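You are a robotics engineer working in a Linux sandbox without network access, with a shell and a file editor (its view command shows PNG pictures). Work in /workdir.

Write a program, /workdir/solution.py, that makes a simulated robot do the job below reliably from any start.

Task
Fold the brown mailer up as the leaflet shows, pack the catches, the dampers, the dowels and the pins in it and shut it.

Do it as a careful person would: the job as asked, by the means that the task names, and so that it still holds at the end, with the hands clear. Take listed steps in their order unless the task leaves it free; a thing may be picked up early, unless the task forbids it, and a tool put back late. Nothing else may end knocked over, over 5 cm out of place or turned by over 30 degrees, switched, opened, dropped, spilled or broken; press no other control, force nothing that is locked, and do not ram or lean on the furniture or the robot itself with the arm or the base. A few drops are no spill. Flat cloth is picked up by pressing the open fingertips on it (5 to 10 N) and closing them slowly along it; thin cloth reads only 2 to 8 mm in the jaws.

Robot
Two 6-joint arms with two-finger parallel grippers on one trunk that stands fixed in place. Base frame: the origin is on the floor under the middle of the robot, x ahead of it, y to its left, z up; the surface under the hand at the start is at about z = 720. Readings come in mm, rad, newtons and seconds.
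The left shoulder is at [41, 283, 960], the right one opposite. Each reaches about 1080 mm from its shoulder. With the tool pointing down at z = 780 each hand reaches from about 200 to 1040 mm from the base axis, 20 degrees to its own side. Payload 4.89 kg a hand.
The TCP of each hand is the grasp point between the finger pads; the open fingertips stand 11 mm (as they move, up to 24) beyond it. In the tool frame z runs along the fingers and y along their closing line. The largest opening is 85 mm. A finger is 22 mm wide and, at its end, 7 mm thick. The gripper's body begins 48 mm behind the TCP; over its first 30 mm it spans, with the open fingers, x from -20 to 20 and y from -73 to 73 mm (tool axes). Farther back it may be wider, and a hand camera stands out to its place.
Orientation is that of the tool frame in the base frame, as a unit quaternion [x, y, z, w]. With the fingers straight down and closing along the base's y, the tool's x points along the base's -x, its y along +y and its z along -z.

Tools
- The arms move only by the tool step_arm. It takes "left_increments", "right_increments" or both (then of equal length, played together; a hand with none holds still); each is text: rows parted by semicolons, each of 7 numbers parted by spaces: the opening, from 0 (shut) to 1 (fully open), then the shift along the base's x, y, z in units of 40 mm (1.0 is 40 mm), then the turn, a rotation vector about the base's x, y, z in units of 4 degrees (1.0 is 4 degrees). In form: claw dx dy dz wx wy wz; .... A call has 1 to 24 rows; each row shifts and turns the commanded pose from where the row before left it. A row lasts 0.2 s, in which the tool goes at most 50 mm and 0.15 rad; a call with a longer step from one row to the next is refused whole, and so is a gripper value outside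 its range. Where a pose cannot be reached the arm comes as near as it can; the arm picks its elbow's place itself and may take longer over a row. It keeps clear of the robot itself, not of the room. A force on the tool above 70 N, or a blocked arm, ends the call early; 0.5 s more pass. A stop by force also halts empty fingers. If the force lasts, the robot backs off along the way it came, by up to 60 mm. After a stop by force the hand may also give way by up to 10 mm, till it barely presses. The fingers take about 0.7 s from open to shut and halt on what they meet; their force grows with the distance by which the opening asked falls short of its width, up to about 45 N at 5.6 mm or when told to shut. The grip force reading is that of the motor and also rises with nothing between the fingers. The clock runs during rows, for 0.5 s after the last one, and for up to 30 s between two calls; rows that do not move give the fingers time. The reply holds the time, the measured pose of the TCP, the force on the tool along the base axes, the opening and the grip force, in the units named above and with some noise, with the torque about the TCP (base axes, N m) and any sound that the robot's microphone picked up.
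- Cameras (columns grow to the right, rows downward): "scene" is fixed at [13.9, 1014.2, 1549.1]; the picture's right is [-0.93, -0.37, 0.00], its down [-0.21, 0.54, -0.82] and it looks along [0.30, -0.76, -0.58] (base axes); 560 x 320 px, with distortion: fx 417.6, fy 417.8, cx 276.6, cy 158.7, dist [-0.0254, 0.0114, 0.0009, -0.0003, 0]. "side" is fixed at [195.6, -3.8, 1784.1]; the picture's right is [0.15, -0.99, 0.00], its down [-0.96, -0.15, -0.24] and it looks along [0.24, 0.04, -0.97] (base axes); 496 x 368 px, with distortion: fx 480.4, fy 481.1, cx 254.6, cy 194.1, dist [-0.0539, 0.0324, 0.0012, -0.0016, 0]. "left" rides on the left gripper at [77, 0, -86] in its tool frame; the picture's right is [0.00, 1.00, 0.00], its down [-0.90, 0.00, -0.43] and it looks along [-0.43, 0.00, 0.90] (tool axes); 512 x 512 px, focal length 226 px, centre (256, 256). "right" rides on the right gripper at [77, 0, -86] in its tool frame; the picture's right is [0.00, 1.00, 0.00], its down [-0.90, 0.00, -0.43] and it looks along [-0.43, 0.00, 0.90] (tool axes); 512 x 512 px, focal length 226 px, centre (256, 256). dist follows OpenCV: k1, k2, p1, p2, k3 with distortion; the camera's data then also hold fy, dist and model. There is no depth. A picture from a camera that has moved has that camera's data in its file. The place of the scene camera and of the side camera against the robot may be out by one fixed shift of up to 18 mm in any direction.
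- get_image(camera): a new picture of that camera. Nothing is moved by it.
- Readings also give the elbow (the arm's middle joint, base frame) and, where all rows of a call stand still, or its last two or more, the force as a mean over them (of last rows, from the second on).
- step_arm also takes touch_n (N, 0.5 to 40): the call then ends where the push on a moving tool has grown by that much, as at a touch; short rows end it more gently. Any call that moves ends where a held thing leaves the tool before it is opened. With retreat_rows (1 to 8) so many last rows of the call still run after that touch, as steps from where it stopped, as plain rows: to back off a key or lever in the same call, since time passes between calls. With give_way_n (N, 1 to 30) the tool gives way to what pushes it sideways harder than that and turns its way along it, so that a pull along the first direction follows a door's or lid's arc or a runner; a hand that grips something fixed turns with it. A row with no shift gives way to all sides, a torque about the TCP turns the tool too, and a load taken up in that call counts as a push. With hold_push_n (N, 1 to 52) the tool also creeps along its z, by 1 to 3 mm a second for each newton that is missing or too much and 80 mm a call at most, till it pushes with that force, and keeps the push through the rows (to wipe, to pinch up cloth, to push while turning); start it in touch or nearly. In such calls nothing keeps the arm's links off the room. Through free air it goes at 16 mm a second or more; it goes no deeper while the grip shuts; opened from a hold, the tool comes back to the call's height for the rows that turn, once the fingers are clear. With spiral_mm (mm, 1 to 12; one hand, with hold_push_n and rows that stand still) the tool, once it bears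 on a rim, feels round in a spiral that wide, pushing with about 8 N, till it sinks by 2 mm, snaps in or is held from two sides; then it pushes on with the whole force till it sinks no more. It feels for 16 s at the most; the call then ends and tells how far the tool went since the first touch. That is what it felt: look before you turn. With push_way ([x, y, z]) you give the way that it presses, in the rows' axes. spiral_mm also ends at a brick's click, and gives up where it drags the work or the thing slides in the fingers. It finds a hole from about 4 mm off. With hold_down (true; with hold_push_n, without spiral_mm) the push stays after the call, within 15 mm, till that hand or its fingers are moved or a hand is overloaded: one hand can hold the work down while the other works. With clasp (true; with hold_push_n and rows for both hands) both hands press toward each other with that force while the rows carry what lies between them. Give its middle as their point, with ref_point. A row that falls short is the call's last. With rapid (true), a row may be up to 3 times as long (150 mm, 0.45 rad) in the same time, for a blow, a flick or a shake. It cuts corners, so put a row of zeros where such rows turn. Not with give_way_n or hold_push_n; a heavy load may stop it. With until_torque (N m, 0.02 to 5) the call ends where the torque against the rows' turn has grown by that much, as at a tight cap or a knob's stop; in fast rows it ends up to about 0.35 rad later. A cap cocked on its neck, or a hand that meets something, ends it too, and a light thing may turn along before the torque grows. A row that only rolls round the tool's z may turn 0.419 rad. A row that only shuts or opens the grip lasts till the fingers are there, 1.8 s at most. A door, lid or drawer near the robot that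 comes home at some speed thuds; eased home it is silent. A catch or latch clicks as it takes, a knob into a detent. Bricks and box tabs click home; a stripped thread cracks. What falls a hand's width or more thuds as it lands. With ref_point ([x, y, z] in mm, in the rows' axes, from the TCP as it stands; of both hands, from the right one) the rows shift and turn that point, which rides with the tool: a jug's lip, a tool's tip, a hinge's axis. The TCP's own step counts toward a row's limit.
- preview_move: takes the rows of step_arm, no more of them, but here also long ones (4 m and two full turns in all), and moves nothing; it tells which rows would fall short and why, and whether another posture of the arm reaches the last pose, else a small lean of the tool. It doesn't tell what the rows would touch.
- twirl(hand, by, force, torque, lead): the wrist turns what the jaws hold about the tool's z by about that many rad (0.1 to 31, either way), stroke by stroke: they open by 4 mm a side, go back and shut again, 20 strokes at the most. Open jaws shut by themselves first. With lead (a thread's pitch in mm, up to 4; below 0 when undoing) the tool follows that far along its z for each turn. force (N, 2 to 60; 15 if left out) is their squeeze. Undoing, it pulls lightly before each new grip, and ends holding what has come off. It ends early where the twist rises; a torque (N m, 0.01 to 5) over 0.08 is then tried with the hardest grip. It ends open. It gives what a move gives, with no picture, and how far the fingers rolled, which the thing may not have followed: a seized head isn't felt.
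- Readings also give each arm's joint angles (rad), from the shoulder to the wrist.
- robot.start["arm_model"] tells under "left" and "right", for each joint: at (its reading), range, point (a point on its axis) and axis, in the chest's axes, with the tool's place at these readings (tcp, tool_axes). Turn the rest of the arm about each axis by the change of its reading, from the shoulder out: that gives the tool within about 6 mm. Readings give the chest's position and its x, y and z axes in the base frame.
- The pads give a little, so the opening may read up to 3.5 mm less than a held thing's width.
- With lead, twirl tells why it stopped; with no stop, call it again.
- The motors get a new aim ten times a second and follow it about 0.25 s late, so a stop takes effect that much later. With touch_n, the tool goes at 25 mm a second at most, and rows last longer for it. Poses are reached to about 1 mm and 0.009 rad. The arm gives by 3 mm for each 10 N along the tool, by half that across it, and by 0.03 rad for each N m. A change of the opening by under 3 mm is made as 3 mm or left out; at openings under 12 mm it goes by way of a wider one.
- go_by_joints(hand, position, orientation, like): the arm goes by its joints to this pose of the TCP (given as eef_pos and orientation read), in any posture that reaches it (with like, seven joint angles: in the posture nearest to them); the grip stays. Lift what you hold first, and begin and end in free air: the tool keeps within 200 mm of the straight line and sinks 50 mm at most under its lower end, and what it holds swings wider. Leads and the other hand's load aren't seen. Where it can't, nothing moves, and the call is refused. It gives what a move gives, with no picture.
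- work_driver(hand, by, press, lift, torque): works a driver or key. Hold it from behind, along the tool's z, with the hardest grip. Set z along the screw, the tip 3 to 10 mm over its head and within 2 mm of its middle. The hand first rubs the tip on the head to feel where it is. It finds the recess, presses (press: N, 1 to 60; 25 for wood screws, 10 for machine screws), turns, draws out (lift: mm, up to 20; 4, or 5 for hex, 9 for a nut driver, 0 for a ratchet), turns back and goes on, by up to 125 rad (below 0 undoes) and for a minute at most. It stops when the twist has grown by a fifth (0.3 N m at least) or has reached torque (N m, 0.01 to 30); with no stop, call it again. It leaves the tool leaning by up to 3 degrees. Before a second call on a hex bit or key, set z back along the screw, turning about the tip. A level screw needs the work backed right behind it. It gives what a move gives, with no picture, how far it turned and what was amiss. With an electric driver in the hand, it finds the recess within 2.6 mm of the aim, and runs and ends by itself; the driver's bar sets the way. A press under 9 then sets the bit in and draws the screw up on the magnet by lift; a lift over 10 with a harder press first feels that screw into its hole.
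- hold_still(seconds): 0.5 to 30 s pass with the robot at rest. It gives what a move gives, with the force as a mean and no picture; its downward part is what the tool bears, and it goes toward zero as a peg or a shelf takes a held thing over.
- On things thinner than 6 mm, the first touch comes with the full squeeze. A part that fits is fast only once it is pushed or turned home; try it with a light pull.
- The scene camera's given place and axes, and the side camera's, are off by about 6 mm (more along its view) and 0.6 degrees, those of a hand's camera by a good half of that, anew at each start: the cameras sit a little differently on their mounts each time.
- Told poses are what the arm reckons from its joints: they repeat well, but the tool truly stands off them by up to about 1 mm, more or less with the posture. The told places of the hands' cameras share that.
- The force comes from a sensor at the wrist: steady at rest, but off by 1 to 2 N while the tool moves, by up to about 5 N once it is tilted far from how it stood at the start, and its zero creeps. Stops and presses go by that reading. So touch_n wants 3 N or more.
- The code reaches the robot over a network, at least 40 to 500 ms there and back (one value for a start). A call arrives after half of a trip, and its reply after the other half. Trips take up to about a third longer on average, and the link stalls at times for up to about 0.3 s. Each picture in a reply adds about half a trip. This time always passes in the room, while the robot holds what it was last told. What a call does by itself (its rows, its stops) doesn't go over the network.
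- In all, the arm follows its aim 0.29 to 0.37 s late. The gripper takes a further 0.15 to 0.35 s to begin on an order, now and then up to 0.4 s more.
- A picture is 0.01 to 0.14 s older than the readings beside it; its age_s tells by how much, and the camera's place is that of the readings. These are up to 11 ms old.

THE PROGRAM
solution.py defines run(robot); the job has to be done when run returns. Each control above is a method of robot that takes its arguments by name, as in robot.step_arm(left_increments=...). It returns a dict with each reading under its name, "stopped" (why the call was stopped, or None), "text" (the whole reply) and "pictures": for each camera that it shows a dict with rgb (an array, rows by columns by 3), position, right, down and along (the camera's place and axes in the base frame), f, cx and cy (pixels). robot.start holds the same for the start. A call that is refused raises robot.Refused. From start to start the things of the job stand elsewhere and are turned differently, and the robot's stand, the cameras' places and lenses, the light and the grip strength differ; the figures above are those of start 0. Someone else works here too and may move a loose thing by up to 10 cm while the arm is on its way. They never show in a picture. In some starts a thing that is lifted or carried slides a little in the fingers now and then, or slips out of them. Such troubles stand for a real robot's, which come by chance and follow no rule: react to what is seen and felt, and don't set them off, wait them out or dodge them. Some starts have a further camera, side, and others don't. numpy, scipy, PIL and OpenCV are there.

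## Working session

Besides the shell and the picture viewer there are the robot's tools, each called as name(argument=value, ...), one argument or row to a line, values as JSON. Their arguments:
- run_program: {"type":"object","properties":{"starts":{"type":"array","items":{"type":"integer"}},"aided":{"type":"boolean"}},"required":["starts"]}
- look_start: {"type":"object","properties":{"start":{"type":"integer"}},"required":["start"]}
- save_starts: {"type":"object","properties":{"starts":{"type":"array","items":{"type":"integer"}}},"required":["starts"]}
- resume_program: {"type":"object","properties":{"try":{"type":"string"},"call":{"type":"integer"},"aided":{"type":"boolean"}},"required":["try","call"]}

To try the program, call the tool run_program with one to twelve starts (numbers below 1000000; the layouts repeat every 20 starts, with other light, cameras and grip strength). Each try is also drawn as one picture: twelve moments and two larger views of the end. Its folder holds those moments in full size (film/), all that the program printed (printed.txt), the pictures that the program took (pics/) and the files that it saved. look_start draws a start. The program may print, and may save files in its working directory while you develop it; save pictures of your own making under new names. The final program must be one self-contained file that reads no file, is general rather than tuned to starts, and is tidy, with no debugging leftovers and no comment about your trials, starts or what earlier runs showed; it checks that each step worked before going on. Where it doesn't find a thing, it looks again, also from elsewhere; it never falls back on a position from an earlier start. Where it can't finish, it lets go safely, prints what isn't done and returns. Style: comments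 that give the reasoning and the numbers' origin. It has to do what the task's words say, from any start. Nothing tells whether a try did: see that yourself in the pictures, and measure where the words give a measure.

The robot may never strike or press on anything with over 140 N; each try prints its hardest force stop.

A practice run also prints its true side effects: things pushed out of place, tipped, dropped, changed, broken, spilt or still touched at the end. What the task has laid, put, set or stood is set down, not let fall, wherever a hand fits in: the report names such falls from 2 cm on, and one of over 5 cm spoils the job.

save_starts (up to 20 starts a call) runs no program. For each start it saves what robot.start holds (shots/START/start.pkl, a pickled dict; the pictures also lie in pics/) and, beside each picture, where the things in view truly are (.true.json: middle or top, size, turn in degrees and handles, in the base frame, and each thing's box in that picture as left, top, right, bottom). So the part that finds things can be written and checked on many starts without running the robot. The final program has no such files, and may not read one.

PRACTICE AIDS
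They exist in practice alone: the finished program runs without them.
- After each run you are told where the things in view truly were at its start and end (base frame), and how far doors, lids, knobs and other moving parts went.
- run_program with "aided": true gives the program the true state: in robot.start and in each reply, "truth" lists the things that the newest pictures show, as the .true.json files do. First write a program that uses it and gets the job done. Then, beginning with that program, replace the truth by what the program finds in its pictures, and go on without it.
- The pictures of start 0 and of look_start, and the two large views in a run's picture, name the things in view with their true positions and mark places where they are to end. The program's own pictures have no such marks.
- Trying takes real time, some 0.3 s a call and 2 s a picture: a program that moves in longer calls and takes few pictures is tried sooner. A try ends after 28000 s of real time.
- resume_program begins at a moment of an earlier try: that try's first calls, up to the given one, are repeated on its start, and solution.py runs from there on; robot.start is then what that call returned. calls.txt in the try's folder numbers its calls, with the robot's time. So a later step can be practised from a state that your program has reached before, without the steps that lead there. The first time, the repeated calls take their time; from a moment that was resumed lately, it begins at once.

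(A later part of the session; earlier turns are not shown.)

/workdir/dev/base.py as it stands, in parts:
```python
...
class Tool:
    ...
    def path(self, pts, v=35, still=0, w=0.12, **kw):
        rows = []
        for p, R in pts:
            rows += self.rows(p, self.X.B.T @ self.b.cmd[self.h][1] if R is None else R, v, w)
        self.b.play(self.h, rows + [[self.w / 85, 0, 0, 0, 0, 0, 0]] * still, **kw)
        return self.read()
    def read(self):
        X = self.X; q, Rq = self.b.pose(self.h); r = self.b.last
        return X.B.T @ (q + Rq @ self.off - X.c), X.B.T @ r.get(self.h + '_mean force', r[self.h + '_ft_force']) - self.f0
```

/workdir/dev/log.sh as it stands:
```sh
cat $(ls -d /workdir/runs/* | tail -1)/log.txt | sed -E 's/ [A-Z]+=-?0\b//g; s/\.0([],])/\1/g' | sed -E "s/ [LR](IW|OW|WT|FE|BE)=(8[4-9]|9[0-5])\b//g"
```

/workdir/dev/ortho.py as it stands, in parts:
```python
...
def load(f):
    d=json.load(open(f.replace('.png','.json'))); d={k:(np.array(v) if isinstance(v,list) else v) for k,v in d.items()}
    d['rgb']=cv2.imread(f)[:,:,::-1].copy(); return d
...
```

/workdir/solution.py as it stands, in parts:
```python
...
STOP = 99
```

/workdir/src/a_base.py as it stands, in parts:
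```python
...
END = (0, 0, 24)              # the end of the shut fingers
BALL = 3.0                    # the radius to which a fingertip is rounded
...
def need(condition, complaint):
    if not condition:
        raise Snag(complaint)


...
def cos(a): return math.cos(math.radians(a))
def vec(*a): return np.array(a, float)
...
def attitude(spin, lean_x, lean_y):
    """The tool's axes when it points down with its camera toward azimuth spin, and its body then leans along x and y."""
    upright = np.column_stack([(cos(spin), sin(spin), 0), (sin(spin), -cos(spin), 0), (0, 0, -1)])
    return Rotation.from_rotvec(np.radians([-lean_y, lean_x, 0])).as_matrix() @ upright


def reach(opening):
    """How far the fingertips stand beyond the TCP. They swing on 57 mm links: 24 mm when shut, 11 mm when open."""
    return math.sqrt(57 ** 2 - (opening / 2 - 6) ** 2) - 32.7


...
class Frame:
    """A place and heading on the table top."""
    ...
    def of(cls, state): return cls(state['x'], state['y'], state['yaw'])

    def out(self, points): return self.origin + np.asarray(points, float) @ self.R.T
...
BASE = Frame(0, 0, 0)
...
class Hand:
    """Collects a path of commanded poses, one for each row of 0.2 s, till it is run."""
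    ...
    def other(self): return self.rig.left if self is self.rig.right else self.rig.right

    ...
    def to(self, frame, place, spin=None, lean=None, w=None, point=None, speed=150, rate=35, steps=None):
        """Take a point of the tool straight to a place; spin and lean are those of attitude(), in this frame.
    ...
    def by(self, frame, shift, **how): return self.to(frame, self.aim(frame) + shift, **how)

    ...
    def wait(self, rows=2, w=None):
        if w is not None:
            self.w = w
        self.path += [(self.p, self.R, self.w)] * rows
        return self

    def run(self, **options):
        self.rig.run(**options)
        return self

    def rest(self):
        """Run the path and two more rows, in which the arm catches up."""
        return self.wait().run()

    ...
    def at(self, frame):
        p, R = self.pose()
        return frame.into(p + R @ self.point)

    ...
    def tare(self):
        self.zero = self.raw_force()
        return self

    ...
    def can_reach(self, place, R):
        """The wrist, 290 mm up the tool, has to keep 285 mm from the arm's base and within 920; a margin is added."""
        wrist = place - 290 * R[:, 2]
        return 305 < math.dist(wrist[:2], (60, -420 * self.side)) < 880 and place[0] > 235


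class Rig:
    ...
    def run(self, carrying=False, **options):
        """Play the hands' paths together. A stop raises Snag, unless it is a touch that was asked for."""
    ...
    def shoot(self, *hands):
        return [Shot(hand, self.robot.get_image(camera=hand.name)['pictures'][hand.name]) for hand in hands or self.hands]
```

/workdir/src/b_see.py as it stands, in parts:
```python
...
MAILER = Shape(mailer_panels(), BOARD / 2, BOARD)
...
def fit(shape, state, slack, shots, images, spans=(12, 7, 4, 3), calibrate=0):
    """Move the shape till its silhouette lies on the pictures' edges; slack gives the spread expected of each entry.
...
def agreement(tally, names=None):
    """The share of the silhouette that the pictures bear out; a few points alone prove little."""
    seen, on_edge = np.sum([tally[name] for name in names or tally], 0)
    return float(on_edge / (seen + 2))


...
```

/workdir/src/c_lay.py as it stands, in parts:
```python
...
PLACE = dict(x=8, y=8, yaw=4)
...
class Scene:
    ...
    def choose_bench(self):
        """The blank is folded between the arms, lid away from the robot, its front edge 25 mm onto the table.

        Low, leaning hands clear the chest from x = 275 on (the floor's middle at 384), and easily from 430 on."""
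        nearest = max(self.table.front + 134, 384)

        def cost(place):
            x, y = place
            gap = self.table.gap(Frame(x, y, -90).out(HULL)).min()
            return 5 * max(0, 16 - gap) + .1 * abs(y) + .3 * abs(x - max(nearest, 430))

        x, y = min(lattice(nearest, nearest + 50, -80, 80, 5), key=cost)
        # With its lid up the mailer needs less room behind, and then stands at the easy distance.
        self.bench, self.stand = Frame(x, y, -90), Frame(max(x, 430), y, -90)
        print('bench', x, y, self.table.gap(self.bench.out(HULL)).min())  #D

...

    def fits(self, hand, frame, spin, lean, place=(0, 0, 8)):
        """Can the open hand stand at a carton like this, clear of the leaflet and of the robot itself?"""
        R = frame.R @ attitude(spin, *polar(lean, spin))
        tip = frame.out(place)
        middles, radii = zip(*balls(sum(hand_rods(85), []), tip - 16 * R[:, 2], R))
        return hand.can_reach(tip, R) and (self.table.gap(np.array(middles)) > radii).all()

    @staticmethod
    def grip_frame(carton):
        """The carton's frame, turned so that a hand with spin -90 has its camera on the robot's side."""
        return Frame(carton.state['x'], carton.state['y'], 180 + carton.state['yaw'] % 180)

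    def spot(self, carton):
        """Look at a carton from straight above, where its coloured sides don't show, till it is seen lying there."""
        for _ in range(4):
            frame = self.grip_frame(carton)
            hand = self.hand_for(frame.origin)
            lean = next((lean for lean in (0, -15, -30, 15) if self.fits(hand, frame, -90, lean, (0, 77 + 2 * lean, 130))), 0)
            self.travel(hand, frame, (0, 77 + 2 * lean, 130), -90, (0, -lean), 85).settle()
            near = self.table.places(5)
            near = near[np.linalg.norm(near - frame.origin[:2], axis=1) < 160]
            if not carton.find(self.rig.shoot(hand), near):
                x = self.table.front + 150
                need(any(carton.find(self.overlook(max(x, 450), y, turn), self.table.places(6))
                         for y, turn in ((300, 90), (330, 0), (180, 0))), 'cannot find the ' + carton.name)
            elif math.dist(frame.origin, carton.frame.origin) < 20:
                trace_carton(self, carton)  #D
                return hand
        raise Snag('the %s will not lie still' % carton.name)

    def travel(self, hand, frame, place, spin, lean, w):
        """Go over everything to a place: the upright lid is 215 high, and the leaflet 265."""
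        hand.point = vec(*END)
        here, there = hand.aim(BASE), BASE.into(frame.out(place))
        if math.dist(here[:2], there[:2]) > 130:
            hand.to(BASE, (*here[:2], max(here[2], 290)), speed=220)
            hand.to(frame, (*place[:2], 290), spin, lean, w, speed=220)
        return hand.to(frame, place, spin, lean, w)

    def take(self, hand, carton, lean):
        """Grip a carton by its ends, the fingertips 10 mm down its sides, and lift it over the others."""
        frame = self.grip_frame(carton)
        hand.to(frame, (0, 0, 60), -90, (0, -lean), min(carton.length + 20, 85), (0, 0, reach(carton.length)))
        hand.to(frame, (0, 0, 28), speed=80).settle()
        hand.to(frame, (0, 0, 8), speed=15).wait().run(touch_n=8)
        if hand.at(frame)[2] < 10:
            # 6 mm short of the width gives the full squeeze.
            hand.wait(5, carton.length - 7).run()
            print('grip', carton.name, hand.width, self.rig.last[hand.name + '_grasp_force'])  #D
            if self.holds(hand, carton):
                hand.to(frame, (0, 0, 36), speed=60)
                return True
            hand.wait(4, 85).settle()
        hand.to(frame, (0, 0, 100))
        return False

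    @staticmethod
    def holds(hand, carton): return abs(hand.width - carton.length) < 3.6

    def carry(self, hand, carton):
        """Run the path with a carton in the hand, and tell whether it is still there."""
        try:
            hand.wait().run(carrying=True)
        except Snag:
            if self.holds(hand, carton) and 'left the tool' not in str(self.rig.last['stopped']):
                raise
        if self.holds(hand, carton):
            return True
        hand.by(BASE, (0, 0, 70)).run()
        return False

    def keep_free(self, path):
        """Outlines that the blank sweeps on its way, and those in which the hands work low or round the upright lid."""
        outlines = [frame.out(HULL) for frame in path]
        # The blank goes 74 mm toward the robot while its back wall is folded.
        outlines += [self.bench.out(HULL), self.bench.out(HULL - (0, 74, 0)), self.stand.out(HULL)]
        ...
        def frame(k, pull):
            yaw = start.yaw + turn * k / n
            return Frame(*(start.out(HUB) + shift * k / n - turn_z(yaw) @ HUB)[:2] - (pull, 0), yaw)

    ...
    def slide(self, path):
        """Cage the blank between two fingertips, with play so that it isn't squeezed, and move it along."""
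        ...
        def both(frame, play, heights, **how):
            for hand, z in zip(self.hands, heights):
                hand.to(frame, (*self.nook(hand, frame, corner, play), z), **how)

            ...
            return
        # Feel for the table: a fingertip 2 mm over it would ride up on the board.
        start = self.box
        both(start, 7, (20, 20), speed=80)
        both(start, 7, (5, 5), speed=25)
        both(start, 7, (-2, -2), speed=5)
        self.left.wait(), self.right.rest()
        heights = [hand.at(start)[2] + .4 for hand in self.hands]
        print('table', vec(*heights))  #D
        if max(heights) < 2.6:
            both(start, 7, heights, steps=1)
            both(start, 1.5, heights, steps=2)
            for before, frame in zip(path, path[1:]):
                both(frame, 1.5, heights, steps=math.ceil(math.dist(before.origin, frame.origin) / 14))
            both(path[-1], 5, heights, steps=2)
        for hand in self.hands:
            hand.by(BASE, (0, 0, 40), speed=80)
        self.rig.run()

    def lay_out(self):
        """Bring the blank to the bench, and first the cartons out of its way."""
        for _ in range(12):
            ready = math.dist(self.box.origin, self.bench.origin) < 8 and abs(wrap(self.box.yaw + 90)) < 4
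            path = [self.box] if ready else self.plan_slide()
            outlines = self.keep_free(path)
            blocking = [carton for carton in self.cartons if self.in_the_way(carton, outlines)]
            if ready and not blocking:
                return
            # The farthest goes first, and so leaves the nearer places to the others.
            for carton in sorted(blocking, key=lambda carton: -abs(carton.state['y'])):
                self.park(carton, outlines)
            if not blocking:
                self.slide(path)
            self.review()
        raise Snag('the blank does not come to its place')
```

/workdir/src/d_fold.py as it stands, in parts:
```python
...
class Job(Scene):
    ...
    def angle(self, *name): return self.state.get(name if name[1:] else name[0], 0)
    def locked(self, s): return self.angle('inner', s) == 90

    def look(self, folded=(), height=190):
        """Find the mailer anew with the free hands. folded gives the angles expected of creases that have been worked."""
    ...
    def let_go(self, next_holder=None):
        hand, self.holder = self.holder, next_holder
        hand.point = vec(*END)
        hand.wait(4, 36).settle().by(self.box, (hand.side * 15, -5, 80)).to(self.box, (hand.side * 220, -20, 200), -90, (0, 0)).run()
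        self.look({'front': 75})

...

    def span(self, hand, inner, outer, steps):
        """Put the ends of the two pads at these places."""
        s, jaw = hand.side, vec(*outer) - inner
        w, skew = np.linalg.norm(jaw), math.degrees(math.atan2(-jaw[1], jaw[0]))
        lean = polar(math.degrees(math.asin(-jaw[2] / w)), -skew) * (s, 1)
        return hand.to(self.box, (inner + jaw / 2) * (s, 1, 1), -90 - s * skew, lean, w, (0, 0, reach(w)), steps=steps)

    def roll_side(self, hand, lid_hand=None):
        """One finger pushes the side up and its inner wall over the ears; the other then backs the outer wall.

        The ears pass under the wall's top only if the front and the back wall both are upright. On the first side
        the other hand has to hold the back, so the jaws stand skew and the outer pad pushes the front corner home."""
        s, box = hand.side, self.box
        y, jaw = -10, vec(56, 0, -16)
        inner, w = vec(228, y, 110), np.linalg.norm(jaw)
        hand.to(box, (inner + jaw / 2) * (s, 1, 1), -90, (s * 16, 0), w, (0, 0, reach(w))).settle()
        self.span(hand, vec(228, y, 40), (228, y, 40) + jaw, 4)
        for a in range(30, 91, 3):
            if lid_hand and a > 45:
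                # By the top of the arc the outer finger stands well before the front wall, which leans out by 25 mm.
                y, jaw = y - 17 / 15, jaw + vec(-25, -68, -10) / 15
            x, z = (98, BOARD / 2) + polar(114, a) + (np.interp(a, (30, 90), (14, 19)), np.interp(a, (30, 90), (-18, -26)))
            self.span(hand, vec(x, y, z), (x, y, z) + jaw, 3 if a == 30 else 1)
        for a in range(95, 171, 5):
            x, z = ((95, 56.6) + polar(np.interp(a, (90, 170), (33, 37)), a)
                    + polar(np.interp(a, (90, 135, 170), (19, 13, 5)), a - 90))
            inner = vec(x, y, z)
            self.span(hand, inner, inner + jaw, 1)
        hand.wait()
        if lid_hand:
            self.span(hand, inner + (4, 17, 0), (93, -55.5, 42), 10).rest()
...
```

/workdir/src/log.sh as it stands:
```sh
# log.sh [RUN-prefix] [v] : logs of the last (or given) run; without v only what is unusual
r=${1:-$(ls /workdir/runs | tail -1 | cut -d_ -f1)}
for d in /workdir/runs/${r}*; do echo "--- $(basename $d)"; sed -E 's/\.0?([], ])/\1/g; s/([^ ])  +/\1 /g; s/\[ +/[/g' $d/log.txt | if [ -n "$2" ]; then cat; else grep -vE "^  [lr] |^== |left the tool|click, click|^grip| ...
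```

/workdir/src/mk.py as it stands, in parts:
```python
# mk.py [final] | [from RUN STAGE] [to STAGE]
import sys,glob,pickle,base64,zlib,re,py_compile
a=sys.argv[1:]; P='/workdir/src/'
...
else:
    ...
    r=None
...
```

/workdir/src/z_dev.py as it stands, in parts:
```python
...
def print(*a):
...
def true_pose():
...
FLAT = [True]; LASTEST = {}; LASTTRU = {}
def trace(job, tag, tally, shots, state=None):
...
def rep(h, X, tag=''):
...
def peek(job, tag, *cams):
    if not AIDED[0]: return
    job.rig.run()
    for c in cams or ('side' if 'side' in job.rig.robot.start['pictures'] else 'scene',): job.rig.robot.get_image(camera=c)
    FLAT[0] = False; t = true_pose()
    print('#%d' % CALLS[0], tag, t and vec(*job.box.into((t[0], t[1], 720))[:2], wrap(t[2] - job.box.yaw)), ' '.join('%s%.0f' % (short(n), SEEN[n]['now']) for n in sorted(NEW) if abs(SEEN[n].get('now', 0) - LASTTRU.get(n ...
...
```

run_program(
  starts=[0,7],
  aided=true,
)

```text
start 0: the program ran to its end; ended at 624 s after 223 calls; force stops 0; side effects: wr box front is still touched; wr box left front ear is still touched; picture: runs/051_start0/film.png
truly, at the start (base frame, mm): brown mailer middle [383.0, 38.0, 721.0], turned -94.0 degrees; catches middle [522.0, 260.0, 729.0], turned -78.0 degrees; brown mailer inside top [387.0, 38.0, 723.0], turned -94.0 degrees; dampers middle [401.0, 349.0, 729.0], turned 17.0 degrees; dowels middle [363.0, -369.0, 729.0], turned 93.0 degrees; pins middle [450.0, -243.0, 729.0], turned 109.0 degrees; brown mailer left lid wing middle [553.0, 133.0, 721.0], turned to 0.0 degrees (shut 90.0, open 0.0); brown mailer left back ear middle [472.0, 150.0, 721.0], turned to 0.0 degrees (shut 90.0, open 0.0); mailer leaflet middle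 [746.0, -104.0, 853.0], turned -105.0 degrees; brown mailer right lid wing middle [538.0, -81.0, 721.0], turned to 0.0 degrees (shut 90.0, open 0.0); brown mailer left inner wall middle [397.0, 224.0, 721.0], turned to 0.0 degrees (shut 90.0, open 0.0); brown mailer right back ear middle [455.0, -86.0, 721.0], turned to 0.0 degrees (shut 90.0, open 0.0); brown mailer left wall top middle [395.0, 194.0, 721.0], turned to 0.0 degrees (shut 90.0, open 0.0); brown mailer left outer wall middle [393.0, 164.0, 721.0], turned to -0.0 degrees (shut 90.0, open 0.0); brown mailer lid middle [545.0, 26.0, 721.0], turned to -0.0 degrees (shut 90.0, open 0.0); brown mailer tuck flap middle [621.0, 20.0, 721.0], turned to -0.0 degrees (shut 90.0, open 0.0)
truly, at the end (base frame, mm): brown mailer middle [436.0, 33.0, 722.0], turned -90.0 degrees; catches middle [647.0, 275.0, 729.0], turned -90.0 degrees; brown mailer inside top [440.0, 33.0, 723.0], turned -90.0 degrees; dampers middle [466.0, 456.0, 729.0], turned 89.0 degrees; dowels middle [468.0, -384.0, 729.0], turned 90.0 degrees; pins middle [586.0, -383.0, 729.0], turned 90.0 degrees; brown mailer left front ear middle [407.0, 127.0, 748.0], turned to 90.5 degrees (shut 90.0, open 0.0); brown mailer left outer wall middle [437.0, 157.0, 730.0], turned to 17.6 degrees (shut 90.0, open 0.0); brown mailer left back ear middle [470.0, 134.0, 749.0], turned to 72.8 degrees (shut 90.0, open 0.0); brown mailer front wall middle [382.0, 33.0, 749.0], turned to 90.1 degrees (shut 90.0, open 0.0); brown mailer right front ear middle [405.0, -62.0, 748.0], turned to 89.5 degrees (shut 90.0, open 0.0); brown mailer left wall top middle [437.0, 187.0, 739.0], turned to 0.7 degrees (shut 90.0, open 0.0); brown mailer right inner wall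 middle [436.0, -59.0, 750.0], turned to 92.7 degrees (shut 90.0, open 0.0); brown mailer right wall top middle [436.0, -63.0, 777.0], turned to 86.5 degrees (shut 90.0, open 0.0); brown mailer right outer wall middle [436.0, -66.0, 749.0], turned to 89.5 degrees (shut 90.0, open 0.0); brown mailer left inner wall middle [438.0, 215.0, 749.0], turned to 0.8 degrees (shut 90.0, open 0.0)
truly, parts that move: brown mailer left lid wing turns from 90 (shut) to 0 (open) degrees: 0 at the start, 0 to 0.3 on the way, 0.2 at the end; brown mailer left back ear turns from 90 (shut) to 0 (open) degrees: 0 at the start, 0 to 134.1 on the way, 72.8 at the end; brown mailer right lid wing turns from 90 (shut) to 0 (open) degrees: 0 at the start, 0 to 0.2 on the way, 0.2 at the end; brown mailer left inner wall turns from 90 (shut) to 0 (open) degrees: 0 at the start, 0 to 1.7 on the way, 0.8 at the end; brown mailer right back ear turns from 90 (shut) to 0 (open) degrees: 0 at the start, -0.1 to 135.5 on the way, 89.4 at the end; brown mailer left wall top turns from 90 (shut) to 0 (open) degrees: 0 at the start, 0 to 1.9 on the way, 0.7 at the end; brown mailer left outer wall turns from 90 (shut) to 0 (open) degrees: -0 at the start, -0.3 to 41.7 on the way, 17.6 at the end; brown mailer lid turns from 90 (shut) to 0 (open) degrees: -0 at the start, -0.4 to 6.5 on the way, 0.4 at the end

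start 7: the program ran to its end; ended at 123 s after 75 calls; force stops 0; side effects: none; picture: runs/051_start7/film.png
truly, at the start (base frame, mm): brown mailer middle [662.0, 110.0, 721.0], turned 97.0 degrees; catches middle [530.0, 300.0, 729.0], turned -40.0 degrees; brown mailer inside top [658.0, 109.0, 723.0], turned 97.0 degrees; dampers middle [633.0, 408.0, 729.0], turned 88.0 degrees; dowels middle [827.0, -225.0, 729.0], turned 100.0 degrees; pins middle [627.0, -274.0, 729.0], turned 107.0 degrees; brown mailer right inner wall middle [639.0, 296.0, 721.0], turned to 0.0 degrees (shut 90.0, open 0.0); brown mailer right wall top middle [642.0, 265.0, 721.0], turned to 0.0 degrees (shut 90.0, open 0.0); brown mailer right outer wall middle [646.0, 235.0, 721.0], turned to -0.0 degrees (shut 90.0, open 0.0); brown mailer right front ear middle [727.0, 237.0, 721.0], turned to -0.0 degrees (shut 90.0, open 0.0); brown mailer right back ear middle [568.0, 217.0, 721.0], turned to 0.0 degrees (shut 90.0, open 0.0); brown mailer front wall middle [742.0, 120.0, 721.0], turned to 0.0 degrees (shut 90.0, open 0.0); brown mailer right lid wing middle [487.0, 196.0, 721.0], turned to 0.0 degrees (shut 90.0, open 0.0); brown mailer back wall middle [581.0, 100.0, 721.0], turned to -0.0 degrees (shut 90.0, open 0.0); brown mailer left lid wing middle [514.0, -16.0, 721.0], turned to 0.0 degrees (shut 90.0, open 0.0); brown mailer left back ear middle [597.0, -18.0, 721.0], turned to 0.0 degrees (shut 90.0, open 0.0)
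truly, at the end (base frame, mm): brown mailer middle [615.0, 74.0, 722.0], turned 174.0 degrees; catches middle [525.0, 410.0, 729.0], turned -90.0 degrees; brown mailer inside top [615.0, 70.0, 723.0], turned 174.0 degrees; dampers middle [633.0, 408.0, 729.0], turned 88.0 degrees; dowels middle [827.0, -225.0, 729.0], turned 100.0 degrees; pins middle [704.0, -329.0, 729.0], turned 90.0 degrees; brown mailer front wall middle [624.0, 155.0, 722.0], turned to 0.0 degrees (shut 90.0, open 0.0); brown mailer tuck flap middle [590.0, -162.0, 722.0], turned to 0.0 degrees (shut 90.0, open 0.0); brown mailer left front ear middle [742.0, 141.0, 722.0], turned to 0.0 degrees (shut 90.0, open 0.0); brown mailer right front ear middle [506.0, 167.0, 722.0], turned to 0.0 degrees (shut 90.0, open 0.0); brown mailer left lid wing middle [704.0, -99.0, 722.0], turned to 0.1 degrees (shut 90.0, open 0.0); brown mailer lid middle [598.0, -86.0, 722.0], turned to 0.0 degrees (shut 90.0, open 0.0); brown mailer left outer wall middle [740.0, 61.0, 722.0], turned to 0.0 degrees (shut 90.0, open 0.0); brown mailer right outer wall middle [490.0, 88.0, 722.0], turned to 0.0 degrees (shut 90.0, open 0.0); brown mailer right lid wing middle [491.0, -76.0, 722.0], turned to 0.0 degrees (shut 90.0, open 0.0); brown mailer left wall top middle [771.0, 58.0, 722.0], turned to -0.1 degrees (shut 90.0, open 0.0)
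truly, parts that move: brown mailer right inner wall turns from 90 (shut) to 0 (open) degrees: 0 at the start, 0 to 0.2 on the way, 0.2 at the end; brown mailer right wall top turns from 90 (shut) to 0 (open) degrees: 0 at the start, -0.2 to 0 on the way, -0.2 at the end; brown mailer right outer wall turns from 90 (shut) to 0 (open) degrees: -0 at the start, -0 to -0 on the way, 0 at the end; brown mailer right front ear turns from 90 (shut) to 0 (open) degrees: -0 at the start, -0 to -0 on the way, 0 at the end; brown mailer right back ear turns from 90 (shut) to 0 (open) degrees: 0 at the start, 0 to 0 on the way, 0 at the end; brown mailer front wall turns from 90 (shut) to 0 (open) degrees: 0 at the start, 0 to 0 on the way, 0 at the end; brown mailer right lid wing turns from 90 (shut) to 0 (open) degrees: 0 at the start, 0 to 0 on the way, 0 at the end; brown mailer back wall turns from 90 (shut) to 0 (open) degrees: -0 at the start, -0 to -0 on the way, -0 at the end
```

```bash
cd /workdir; sh src/log.sh
```

```text
--- 051_start0
#10 survey [384 37.8 -94.1] ag 0.99 [-0.1 0.6 -0 ] 
[-0.9 -0.1 -4 -0 0.1 -0.1] [-0.7 2.9 -2.6 -0.1 -0 0.1] 252 558 -639 [655 -70 -15] []
bench 386 35 16.4
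#12 dowels [363.3 -368.6 92.8] q 0.90 0.93 [-0.4 0.3 9 0.2 0 ]
park dowels [363.3 -368.6] [467 -384] 0
#21 dampers [401.1 348.2 17.5] q 0.82 0.94 [0.2 0.8 9 -0.5 0 ]
park dampers [401.1 348.2] [467 456] 0
#30 catches [522.4 259.5 -78.1] q 0.91 0.94 [-0.6 -0.3 9 0.1 0 ]
park catches [522.4 259.5] [547 356] 0
#36 pins [450.6 -242 109.1] q 0.93 0.92 [-0.7 0.9 9 -0.1 0 ]
park pins [450.6 -242 ] [587 -384] 0
#46 review [384 38.1 -94.2] ag 0.99 [-0.3 0.7 -0.1] 
#49 catches [621.3 254.8 -75.6] q 0.91 0.94 [0 0.8 9 -0.4 0 ]
park catches [621.3 254.8] [647 276] 0
#59 review [384.2 38.1 -94.2] ag 0.98 [-0.3 0.8 -0.1] 
stroke (-1, 1) 3 [386 35 -90]
#62 cage [384 38.2 -94.2] ag 0.96 [-0.6 0.7 -0 ] 
table [0.2 0.3]
#67 review [385.8 36.4 -92.2] ag 0.98 [-0.3 0.8 -0.1] 
#98 look [428.1 32.3 -90.6] ag 0.84 [-1.1 -1.6 -0.5] Ba55 | BW57 FW90
TIGHT #99 left 282.4
TIGHT #100 left 282.9
#104 look [429.4 32.6 -90.2] ag 0.89 [-1.4 -0.3 -0.1] Ba61 Lfe80 Lbe80 | BW61 LBE72 LFE77
#109 look [433.7 31 -89.1] ag 0.93 [0 0.7 -0.1] Fr66 
TIGHT #112 right 295.5
#117 look [432.9 30.2 -89.4] ag 0.98 [0.7 -0.1 0.4] Rfe80 Rbe80 | RFE78
#125 look [433.8 31.5 -88.9] ag 0.98 [0.4 -0.3 0.1] Ro40 | RFE84 ROW37
#130 look [438 31.9 -90 ] ag 0.93 [0.1 -0 -0 ] Fr67 | RBE73
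#140 look [437.1 31.8 -90.3] ag 0.88 [-0.3 -0.8 -0.3] Lo40 | LFE84 LOW37 ROW34
#148 look [437.5 31 -90.4] ag 0.98 [0.1 0.5 -0.5] Fr66 Ba88 Lo34 | BW87 LBE78 LFE77 LOW31 L4
#153 corner [-0.5 1.5 1 ] FW84 RBE89 RFE89 RIW11 ROW88 RWT70
#156 deeper [-0.5 1.5 1 ] L6 RIW25 ROW90 RWT98
#168 look [436.5 32.2 -89.9] ag 0.86 [0.1 -1.5 0.5] | FW90 LBE72 LOW15 L0 RIW93 RWT87
#173 look [437.9 32.4 -90.5] ag 0.93 [0.6 -0.1 0.5] Lo20 
SNAG locking the left side: the inner wall has not come down.
#185 snag [-0.3 -0.8 0.3] LFE91 LOW18
#192 look [437.4 32.6 -90.2] ag 0.92 [0.4 0.4 -0.2] 
SNAG locking the left side: the inner wall has not come down.
#204 snag [0.3 -0.5 -0.3] 
#211 look [437 32.4 -90.3] ag 0.91 [0.6 0 -0.3] 
SNAG locking the left side: the inner wall has not come down.
#223 snag [-0.2 -0.9 0.2] 
Not done: locking the left side
--- 051_start7
#10 survey [662.7 110.2 96.9] ag 0.97 [0.2 -0.8 -0.3] 
[-1 -3.2 2.2 -0.2 -0.2 0.3] [-3.1 -2.6 2 0.3 -0.3 -0 ] 450 609 -585 [891 40 5] []
bench 584 0 41.3
#13 catches [530.6 299.6 -40 ] q 0.91 0.94 [-0.7 -0.1 9 -0 0 ]
park catches [530.6 299.6] [525 410] 0
#22 pins [627.3 -272.5 105.4] q 1.00 0.92 [-1.3 0.7 9 1.6 0 ]
park pins [627.3 -272.5] [705 -330] 0
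#32 review [662.9 110.2 97 ] ag 0.99 [0.2 -1 -0.2] 
stroke (1, -1) 29 [623 99.2 180.5]
#35 cage [661.7 109.8 97 ] ag 0.86 [-0.1 0.3 -0.2] 
table [0.1 -0.4]
#41 review [618.7 75.7 169.1] ag 0.99 [-1.4 -0.9 -0.3] 
stroke (1, -1) 3 [615.2 74.5 175 ]
#44 cage [617.2 73.9 169.7] ag 0.79 [-0.3 1.1 0.3] 
table [0.3 -0.3]
#49 review [616 74.7 173.7] ag 0.99 [-1 -0.3 -0.3] 
stroke (1, -1) 1 [616 74.7 173.7]
SNAG laying the blank ready: cannot get at the blank.
#53 snag [1 0.4 0.3] 
#60 review [616 74.7 173.7] ag 0.99 [-0.9 -0.3 -0.2] 
stroke (1, -1) 1 [616 74.7 173.7]
SNAG laying the blank ready: cannot get at the blank.
#64 snag [1 0.4 0.3] 
#71 review [616.3 74.7 173.6] ag 0.99 [-1.2 -0.4 -0.3] 
stroke (1, -1) 1 [616.3 74.7 173.6]
SNAG laying the blank ready: cannot get at the blank.
#75 snag [1.2 0.4 0.3] 
Not done: laying the blank ready
```

```bash
cd /workdir; python3 - <<'E'
s=open('src/c_lay.py').read()
s=s.replace("""                both(frame, 1.5, heights, steps=math.ceil(math.dist(before.origin, frame.origin) / 14))
""","""                both(frame, 1.5, heights, steps=math.ceil(math.dist(before.origin, frame.origin) / 14))
                if path.index(frame) % 4 == 0: self.left.wait(); self.right.rest(); self.state.update(frame.state); peek(self, 'slide', 'scene'); rep(self.left, frame); rep(self.right, frame)  #D
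""")
s=s.replace("""        print('table', vec(*heights))  #D
""","""        print('table', vec(*heights)); self.left.tare(); self.right.tare()  #D
""")
s=s.replace("Frame(max(x, 430), y, -90)","Frame(max(x, 450), y, -90)").replace("max(nearest, 430)","max(nearest, 450)").replace("easily from 430 on","easily from 450 on")
s=s.replace("""                self.slide(path)
""","""                self.slide(path)
                if STOP == 2: return  #D
""")
open('src/c_lay.py','w').write(s)
s=open('src/z_dev.py').read()
s=s.replace("    FLAT[0] = False; t = true_pose()","    FLAT[0] = job.state.get('back', 0) < 5; t = true_pose()")
open('src/z_dev.py','w').write(s)
E
python3 src/mk.py from 051_start7 1 to 2
```

```text
resume 051_start7 call 10
```

resume_program(
  try="051_start7",
  call=10,
  aided=true,
)

```text
start 7: the program ran to its end; ended at 89 s after 41 calls; force stops 0; side effects: none; picture: runs/052_start7/film.png
truly, at the start (base frame, mm): brown mailer middle [662.0, 110.0, 721.0], turned 97.0 degrees; catches middle [530.0, 300.0, 729.0], turned -40.0 degrees; brown mailer inside top [658.0, 109.0, 723.0], turned 97.0 degrees; dampers middle [633.0, 408.0, 729.0], turned 88.0 degrees; dowels middle [827.0, -225.0, 729.0], turned 100.0 degrees; pins middle [627.0, -274.0, 729.0], turned 107.0 degrees; brown mailer right inner wall middle [639.0, 296.0, 721.0], turned to 0.0 degrees (shut 90.0, open 0.0); brown mailer right wall top middle [642.0, 265.0, 721.0], turned to 0.0 degrees (shut 90.0, open 0.0); brown mailer right outer wall middle [646.0, 235.0, 721.0], turned to -0.0 degrees (shut 90.0, open 0.0); brown mailer right front ear middle [727.0, 237.0, 721.0], turned to -0.0 degrees (shut 90.0, open 0.0); brown mailer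 right back ear middle [568.0, 217.0, 721.0], turned to 0.0 degrees (shut 90.0, open 0.0); brown mailer front wall middle [742.0, 120.0, 721.0], turned to 0.0 degrees (shut 90.0, open 0.0); brown mailer right lid wing middle [487.0, 196.0, 721.0], turned to 0.0 degrees (shut 90.0, open 0.0); brown mailer back wall middle [581.0, 100.0, 721.0], turned to -0.0 degrees (shut 90.0, open 0.0); brown mailer left lid wing middle [514.0, -16.0, 721.0], turned to 0.0 degrees (shut 90.0, open 0.0); brown mailer left back ear middle [597.0, -18.0, 721.0], turned to 0.0 degrees (shut 90.0, open 0.0)
truly, at the end (base frame, mm): brown mailer middle [631.0, 98.0, 721.0], turned 155.0 degrees; catches middle [525.0, 410.0, 729.0], turned -90.0 degrees; brown mailer inside top [629.0, 94.0, 723.0], turned 155.0 degrees; dampers middle [633.0, 408.0, 729.0], turned 88.0 degrees; dowels middle [827.0, -225.0, 729.0], turned 100.0 degrees; pins middle [705.0, -330.0, 729.0], turned 91.0 degrees; brown mailer right inner wall middle [462.0, 178.0, 721.0], turned to 0.1 degrees (shut 90.0, open 0.0); brown mailer left wall top middle [773.0, 31.0, 722.0], turned to -0.1 degrees (shut 90.0, open 0.0); brown mailer left inner wall middle [800.0, 19.0, 722.0], turned to 0.1 degrees (shut 90.0, open 0.0); brown mailer right wall top middle [489.0, 165.0, 722.0], turned to -0.2 degrees (shut 90.0, open 0.0); brown mailer left outer wall middle [745.0, 45.0, 722.0], turned to 0.0 degrees (shut 90.0, open 0.0); brown mailer right outer wall middle [517.0, 152.0, 722.0], turned to 0.0 degrees (shut 90.0, open 0.0); brown mailer left front ear middle [772.0, 120.0, 722.0], turned to 0.0 degrees (shut 90.0, open 0.0); brown mailer left back ear middle [704.0, -25.0, 722.0], turned to 0.1 degrees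 (shut 90.0, open 0.0); brown mailer right back ear middle [490.0, 76.0, 722.0], turned to 0.0 degrees (shut 90.0, open 0.0); brown mailer right front ear middle [558.0, 221.0, 722.0], turned to 0.0 degrees (shut 90.0, open 0.0)
truly, parts that move: brown mailer right inner wall turns from 90 (shut) to 0 (open) degrees: 0 at the start, 0 to 0.2 on the way, 0.1 at the end; brown mailer right wall top turns from 90 (shut) to 0 (open) degrees: 0 at the start, -0.2 to 0 on the way, -0.2 at the end; brown mailer right outer wall turns from 90 (shut) to 0 (open) degrees: -0 at the start, -0 to -0 on the way, 0 at the end; brown mailer right front ear turns from 90 (shut) to 0 (open) degrees: -0 at the start, -0 to -0 on the way, 0 at the end; brown mailer right back ear turns from 90 (shut) to 0 (open) degrees: 0 at the start, 0 to 0 on the way, 0 at the end; brown mailer front wall turns from 90 (shut) to 0 (open) degrees: 0 at the start, 0 to 0 on the way, 0 at the end; brown mailer right lid wing turns from 90 (shut) to 0 (open) degrees: 0 at the start, 0 to 0 on the way, 0 at the end; brown mailer back wall turns from 90 (shut) to 0 (open) degrees: -0 at the start, -0 to -0 on the way, -0 at the end
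```

```bash
cd /workdir; sh src/log.sh 052 v | tail -26
```

```text
#32 review [662.7 110.4 96.9] ag 0.98 [0.4 -0.9 -0.3] 
stroke (1, -1) 29 [623 99.3 180.5]
#35 cage [661.5 109.6 97 ] ag 0.85 [-0.3 0.5 -0.2] 
table [-0.1 -0.3]
#38 slide [0.4 3.6 -2.5] 
  l [0.4 0.1 -0.1] F [-0 -1 -4] 0.0
  r [0.6 0.2 2.2] F [-0 2 4] 0.0
#40 slide [-1.2 1 -6.2] 
  l [-0.6 -0.9 2.7] F [-2 -3 1] 0.0
  r [0 0.6 2.3] F [1 2 5] 0.0
#42 slide [-1.5 0.9 -9.7] 
  l [-0 -0.4 2.6] F [-2 -4 2] 0.0
  r [-0.3 0.8 2.4] F [1 3 5] 0.0
#44 slide [-2.4 -0.5 -13.4] 
  l [0.2 -0.6 2.6] F [-2 -3 2] 0.0
  r [0.1 0.5 2.1] F [-1 3 6] 0.0
#46 slide [-3.7 -0.5 -17.4] 
  l [0.1 -0.7 2.4] F [-2 -3 2] 0.0
  r [0.4 0.7 2.1] F [0 2 6] 0.0
#48 slide [-5.4 -0 -21.3] 
  l [0.2 -1 2.5] F [-2 -3 3] 0.0
  r [0.5 0.1 2.3] F [0 2 5] 0.0
#50 slide [-8 1.1 -25.6] 
  l [0.3 -0.6 2.7] F [-2 -3 3] 0.0
  r [0 0.5 2.3] F [-0 3 5] 0.0
== 2 the back and front walls at call 51
```

```bash
cd /workdir; python3 - <<'E'
import pickle,numpy as np
st=pickle.load(open('shots/0/start.pkl','rb'))
for h in('left','right'):
    m=st['arm_model'][h]; js=m['joints'] if isinstance(m,dict) and 'joints' in m else m
    print(h,[(round(j['at'],2),np.round(j['range'],2).tolist()) for j in js])
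print([k for k in st if 'allow' in k],[st[k] for k in st if 'allow' in k])
E
grep -n "def nook" -A8 src/c_lay.py | head -3
```

```text
212:    def nook(hand, frame, corner, play):
213-        """Where a shut, upright finger stands between an ear and a side wall; the hands take opposite corners.
214-Traceback (most recent call last):
  File "<stdin>", line 5, in <module>
TypeError: string indices must be integers, not 'str'
```

```bash
cd /workdir; python3 - <<'E'
import pickle,numpy as np
st=pickle.load(open('shots/0/start.pkl','rb'))
m=st['arm_model']['left']; print(list(m))
for h in('left','right'):
    m=st['arm_model'][h]; print(h,np.round(m['at'],2) if 'at' in m else '',str(m.get('range'))[:300])
print([(k,st[k]) for k in st if 'allow' in k])
E
```

```text
['at', 'range', 'point', 'axis', 'slides', 'tcp', 'tool_axes']
left [0.14 0.18 0.   1.78 1.97 1.57 0.14] [[-2.96706, 2.96706], [-1.65806, 1.95477], [0.0, 0.0], [0.03491, 2.86234], [-1.15192, 4.76475], [-2.96706, 2.96706], [-3.05433, 3.05433]]
right [0.21 0.09 0.   1.81 1.9  1.57 0.21] [[-2.96706, 2.96706], [-1.65806, 1.95477], [0.0, 0.0], [0.03491, 2.86234], [-1.15192, 4.76475], [-2.96706, 2.96706], [-3.05433, 3.05433]]
[]
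```

```bash
cd /workdir; python3 - <<'E'
s=open('src/c_lay.py').read()
a=s.index("    @staticmethod\n    def nook("); b=s.index("    def lay_out(")
s=s[:a]+'''    @staticmethod
    def nook(hand, cage, play, z=0):
        """The arguments of Hand.to that stand one finger in the corner between an ear and a side; the hands take opposite
        corners. A finger's sloping back would ride up on the board, so its pad faces the side, and a lean lifts the other."""
        (u, v), spin, w = -hand.side * vec(*cage[:2]), cage[2], 50
        place = u * (144.5 + 11 + play), v * (55.5 + BALL + play), BALL + z
        return place, spin, (0, 8 * v), w, (0, -v * cos(spin) * (w / 2 + BALL), reach(w) - BALL)

    def stroke(self, path, cage):
        """The part of the path that the hands can do in this cage, uncrossed and with the wrists within 135 degrees."""
        spin = (cage[2] + path[0].yaw) % 360 - 180
        for k, frame in enumerate(path):
            nooks = [self.nook(hand, cage, 7) for hand in self.hands]
            left, right = tips = [frame.out(nook[0]) for nook in nooks]
            if (left[1] - right[1] < 110 or abs(spin + frame.yaw - path[0].yaw) > 135 or not all(
                    hand.can_reach(tip, frame.R @ attitude(cage[2], *nook[2])) for hand, tip, nook in zip(self.hands, tips, nooks))):
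                return path[:k]
        return path

    def slide(self, path):
        """Cage the blank between two fingertips, with play so that it isn't squeezed, and move it along."""
        # Of equally good cages, the one whose pads push in the sense of the turn is best.
        cage = max(((u, v, spin) for u in (1, -1) for v in (1, -1) for spin in (0, 180)),
                   key=lambda cage: (len(self.stroke(path, cage)), -cage[0] * cage[1] * (path[-1].yaw - path[0].yaw)))
        path = self.stroke(path, cage)
        print('stroke', cage, len(path), path and vec(*path[-1].origin[:2], path[-1].yaw))  #D
        need(len(path) > 1, 'cannot get at the blank')

        def both(frame, play, heights, **how):
            for hand, z in zip(self.hands, heights):
                hand.to(frame, *self.nook(hand, cage, play, z), **how)

        start = path[0]
        for hand in self.hands:
            self.travel(hand, start, *self.nook(hand, cage, 7, 70)).wait()
        self.rig.run()
        shots = self.rig.shoot()
        state, tally = fit(MAILER, self.state, PLACE, shots, [s.card for s in shots])
        trace(self, 'cage', tally, shots, state)  #D
        if agreement(tally) < .6 or math.dist(Frame.of(state).origin, start.origin) > 8:
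            return
        # Feel for the table, unless the finger is beyond its edge: a tip that is 2 mm too high would pass over the board.
        start = Frame.of(state)
        for z, speed in ((20, 80), (5, 25), (-2, 5)):
            both(start, 7, (z, z), speed=speed)
        self.left.wait(), self.right.rest()
        heights = [max(hand.at(start)[2] - BALL, -.5) for hand in self.hands]
        print('table', vec(*heights)); self.left.tare(); self.right.tare()  #D
        if max(heights) < 2:
            both(start, 7, heights, steps=1)
            both(start, 1.5, heights, steps=2)
            for before, frame in zip(path, path[1:]):
                both(frame, 1.5, heights, steps=math.ceil(math.dist(before.origin, frame.origin) / 14))
            self.left.wait(); self.right.rest(); rep(self.left, frame); rep(self.right, frame)  #D
            both(path[-1], 6, heights, steps=3)
            self.state.update(path[-1].state)
        for hand in self.hands:
            hand.by(BASE, (0, 0, 40), speed=80)
        self.rig.run()

'''+s[b:]
s=s.replace("                if STOP == 2: return  #D\n","")
s=s.replace("def travel(self, hand, frame, place, spin, lean, w):","def travel(self, hand, frame, place, spin, lean, w, point=END):")
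s=s.replace("""        return hand.to(frame, place, spin, lean, w)
""","""        return hand.to(frame, place, spin, lean, w, point)
""")
open('src/c_lay.py','w').write(s)
s=open('src/d_fold.py').read()
s=s.replace("""    def span(self, hand, inner""","""    def free_side(self, hand):
        \"\"\"As a wall comes upright its ear may bear the raised side down. Pushing the ears in lets the side spring up again.\"\"\"
        box, s = self.box, hand.side
        if self.angle('outer', s) < 30:
            hand.to(box, (s * 126, 0, 110), -90, (s * 10, 0), 0, END).to(box, (s * 126, 0, 60)).to(box, (s * 122, 0, 22), speed=50)
            hand.to(box, (s * 100, 0, 22), speed=30).wait().to(box, (s * 100, 0, 100), speed=60)
            self.look({('outer', s): 35})
            need(self.angle('outer', s) > 24, 'a side wall does not rise')

    def span(self, hand, inner""")
s=s.replace("""        s, box = hand.side, self.box
        y, jaw = -10""","""        self.free_side(hand)
        s, box = hand.side, self.box
        y, jaw = -10""")
s=s.replace("""        self.span(hand, vec(228, y, 40), (228, y, 40) + jaw, 4)
        for a in range(30, 91, 3):""","""        self.span(hand, vec(228, y, 26), (228, y, 26) + jaw, 5)
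        for a in range(24, 91, 3):""").replace("3 if a == 30 else 1","2 if a == 24 else 1")
s=s.replace("""        self.look({'front': 75})""","""        self.look({'front': 88 if self.locked(1) else 70, **{('outer', s): 30 for s in (-1, 1) if 0 < self.angle('outer', s) - 9 < 60}})""")
open('src/d_fold.py','w').write(s)
E
python3 src/mk.py from 051_start0 8
```

```text
resume 051_start0 call 168
```

resume_program(
  try="051_start0",
  call=168,
  aided=true,
)

```text
start 0: the program ran to its end; ended at 813 s after 141 calls; force stops 0; side effects: none; picture: runs/053_start0/film.png
truly, at the start (base frame, mm): brown mailer middle [383.0, 38.0, 721.0], turned -94.0 degrees; catches middle [522.0, 260.0, 729.0], turned -78.0 degrees; brown mailer inside top [387.0, 38.0, 723.0], turned -94.0 degrees; dampers middle [401.0, 349.0, 729.0], turned 17.0 degrees; dowels middle [363.0, -369.0, 729.0], turned 93.0 degrees; pins middle [450.0, -243.0, 729.0], turned 109.0 degrees; brown mailer left lid wing middle [553.0, 133.0, 721.0], turned to 0.0 degrees (shut 90.0, open 0.0); brown mailer left back ear middle [472.0, 150.0, 721.0], turned to 0.0 degrees (shut 90.0, open 0.0); mailer leaflet middle [746.0, -104.0, 853.0], turned -105.0 degrees; brown mailer right lid wing middle [538.0, -81.0, 721.0], turned to 0.0 degrees (shut 90.0, open 0.0); brown mailer left inner wall middle [397.0, 224.0, 721.0], turned to 0.0 degrees (shut 90.0, open 0.0); brown mailer right back ear middle [455.0, -86.0, 721.0], turned to 0.0 degrees (shut 90.0, open 0.0); brown mailer left wall top middle [395.0, 194.0, 721.0], turned to 0.0 degrees (shut 90.0, open 0.0); brown mailer left outer wall middle [393.0, 164.0, 721.0], turned to -0.0 degrees (shut 90.0,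 open 0.0); brown mailer lid middle [545.0, 26.0, 721.0], turned to -0.0 degrees (shut 90.0, open 0.0); brown mailer tuck flap middle [621.0, 20.0, 721.0], turned to -0.0 degrees (shut 90.0, open 0.0)
truly, at the end (base frame, mm): brown mailer middle [446.0, 35.0, 721.0], turned -89.0 degrees; catches middle [427.0, 69.0, 732.0], turned -89.0 degrees; brown mailer inside top [450.0, 35.0, 723.0], turned -89.0 degrees; dampers middle [469.0, 70.0, 732.0], turned 92.0 degrees; dowels middle [428.0, -5.0, 732.0], turned 92.0 degrees; pins middle [470.0, -6.0, 732.0], turned 92.0 degrees; brown mailer right wall top middle [448.0, -60.0, 777.0], turned to 86.6 degrees (shut 90.0, open 0.0); brown mailer right back ear middle [477.0, -59.0, 747.0], turned to 89.5 degrees (shut 90.0, open 0.0); brown mailer left wall top middle [444.0, 130.0, 777.0], turned to 87.5 degrees (shut 90.0, open 0.0); brown mailer left back ear middle [474.0, 131.0, 747.0], turned to 89.5 degrees (shut 90.0, open 0.0); brown mailer right outer wall middle [448.0, -63.0, 749.0], turned to 89.5 degrees (shut 90.0, open 0.0); brown mailer left outer wall middle [444.0, 134.0, 749.0], turned to 89.5 degrees (shut 90.0, open 0.0); brown mailer right inner wall middle [448.0, -56.0, 750.0], turned to 92.7 degrees (shut 90.0, open 0.0); brown mailer left inner wall middle [444.0, 126.0, 750.0], turned to 91.7 degrees (shut 90.0, open 0.0); brown mailer right lid wing middle [447.0, -47.0, 756.0], turned to 103.3 degrees (shut 90.0, open 0.0); brown mailer left lid wing middle [444.0, 121.0, 755.0], turned to 94.2 degrees (shut 90.0, open 0.0)
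truly, parts that move: brown mailer left lid wing turns from 90 (shut) to 0 (open) degrees: 0 at the start, 0 to 170.8 on the way, 94.2 at the end; brown mailer left back ear turns from 90 (shut) to 0 (open) degrees: 0 at the start, 0 to 134.1 on the way, 89.5 at the end; brown mailer right lid wing turns from 90 (shut) to 0 (open) degrees: 0 at the start, 0 to 172 on the way, 103.3 at the end; brown mailer left inner wall turns from 90 (shut) to 0 (open) degrees: 0 at the start, 0 to 108.8 on the way, 91.7 at the end; brown mailer right back ear turns from 90 (shut) to 0 (open) degrees: 0 at the start, -0.1 to 135.5 on the way, 89.5 at the end; brown mailer left wall top turns from 90 (shut) to 0 (open) degrees: 0 at the start, 0 to 99.4 on the way, 87.5 at the end; brown mailer left outer wall turns from 90 (shut) to 0 (open) degrees: -0 at the start, -0.3 to 90.4 on the way, 89.5 at the end; brown mailer lid turns from 90 (shut) to 0 (open) degrees: -0 at the start, -1.6 to 90 on the way, 90 at the end
```

```bash
cd /workdir; sh src/log.sh 053 v
```

```text
--- 053_start0
== 8 locking the left side at call 168
#173 look [437.9 32 -90.6] ag 0.93 [-0 -0.1 0.4] Fr89 Ba87 Lfe81 Lbe74 Lo20 | LBE72 RBE89 RIW93 ROW90 RWT87
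  r front wall [0 -0.4 0.2] F [-0 -2 1] 3.0
#178 look [436.7 32.4 -90.4] ag 0.93 [0.6 -0.3 -0.4] Lo25 | BW87 FW90 LFE81 RFE90
  l deeper [-0.2 1.2 1.9] F [-2 1 5] 33.7
  l clamp [-0 1.1 -0 ] F [-2 1 -0] 9.2
NOTE #187 ['heard: click, click']
  l top [0.4 -0 8 ] F [0 -3 20] 0.0
#190 look [436.7 32.7 -90.4] ag 0.93 [-0.4 -0.4 -0.2] | LFE90
== 9 packing the catches at call 190
#195 look [437.4 32.4 -90.3] ag 0.90 [-0.2 0.2 -0.2] | LBE90 LOW90 LWT88
#197 catches [647.3 274.7 -90.5] q 0.93 0.94 [-0.3 -0.3 9 0.5 0 ]
grip catches 65.9 43.5
  l put [-0 0.7 0.1] F [0 -0 -0] 65.9
shows catches 0.55
[0.5 0.4 12 ] 0
== 10 packing the dampers at call 205
SNAG packing the dampers: row 1 steps farther than a row can; nothing moved.
#210 snag [0.1 -0.3 0.1] 
#217 look [437.3 32.6 -90.3] ag 0.93 [-0.3 0.1 -0.1] 
#219 dampers [465.9 455.9 89.3] q 0.90 0.94 [0.1 -0.1 9 -0.3 0 ]
grip dampers 69.9 43.2
  l put [-1 0 0.2] F [-0 -0 -0] 69.9
shows dampers 0.38
[-0.6 0.5 12 ] 0
== 11 packing the dowels at call 227
#229 dowels [468.3 -382.9 90 ] q 0.90 0.93 [-1.1 0.3 9 0 0 ]
grip dowels 54.8 42.1
  r put [-0 -0.2 0.5] F [1 0 -0] 54.8
shows dowels 0.97
[-0.3 -1.1 12 ] 0
== 12 packing the pins at call 237
SNAG packing the pins: row 1 steps farther than a row can; nothing moved.
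#242 snag [0.2 -0.4 -0.1] LIW92
#249 look [437.3 32.5 -90.3] ag 0.92 [-0.2 0.1 -0.1] 
#251 pins [587.1 -381.9 90 ] q 1.00 0.92 [-1.1 1.1 9 -0 0 ]
grip pins 52.2 43.4
  r put [-0.1 -0.1 0.6] F [1 -0 0] 52.2
shows pins 0.77
[-0.6 -2.1 12 ] 0
== 13 the wings and the flap at call 259
SNAG the wings and the flap: row 1 steps farther than a row can; nothing moved.
#264 snag [0.1 -0.4 -0.1] 
#271 look [437.6 32.5 -90.3] ag 0.92 [-0.2 0.4 -0.1] 
#274 look [437.5 32.5 -90.3] ag 0.93 [-0.2 0.3 -0.1] 
  l lid [-0 0.2 1.7] F [-0 -1 4] 3.0
  r wing [0.7 -1.5 0.7] F [3 -6 3] 7.8
  l wing [0.2 0.3 -0.3] F [-2 1 -1] 8.9
#292 look [446 35.3 -89 ] ag 0.98 [-0.4 0.1 -0.3] Fl52 Lw100 Rw105 | LLW94 RLW104 TF54
== 14 shutting the lid at call 292
  r press [0.2 0.9 2.5] F [-0 -2 13] 0.0
#298 bent [0.2 -0 0.2] L10 TF112
  l [0.1 0.5 1.9] F [-0 -0 5] 34.8
#301 in [0.2 -0 0.2] L65 TF114
  l [-0 -0.3 1.5] F [1 -3 4] 35.5
  l shut [0.1 1 1.2] F [-1 1 3] 34.4
#306 look [446.3 35.8 -88.9] ag 0.96 [-0.9 0.4 -0.2] Li83 Fl81 
#309 look [446.1 35.6 -88.9] ag 0.98 [-0.7 0.2 -0.2] 
The mailer is folded, packed and shut.
```

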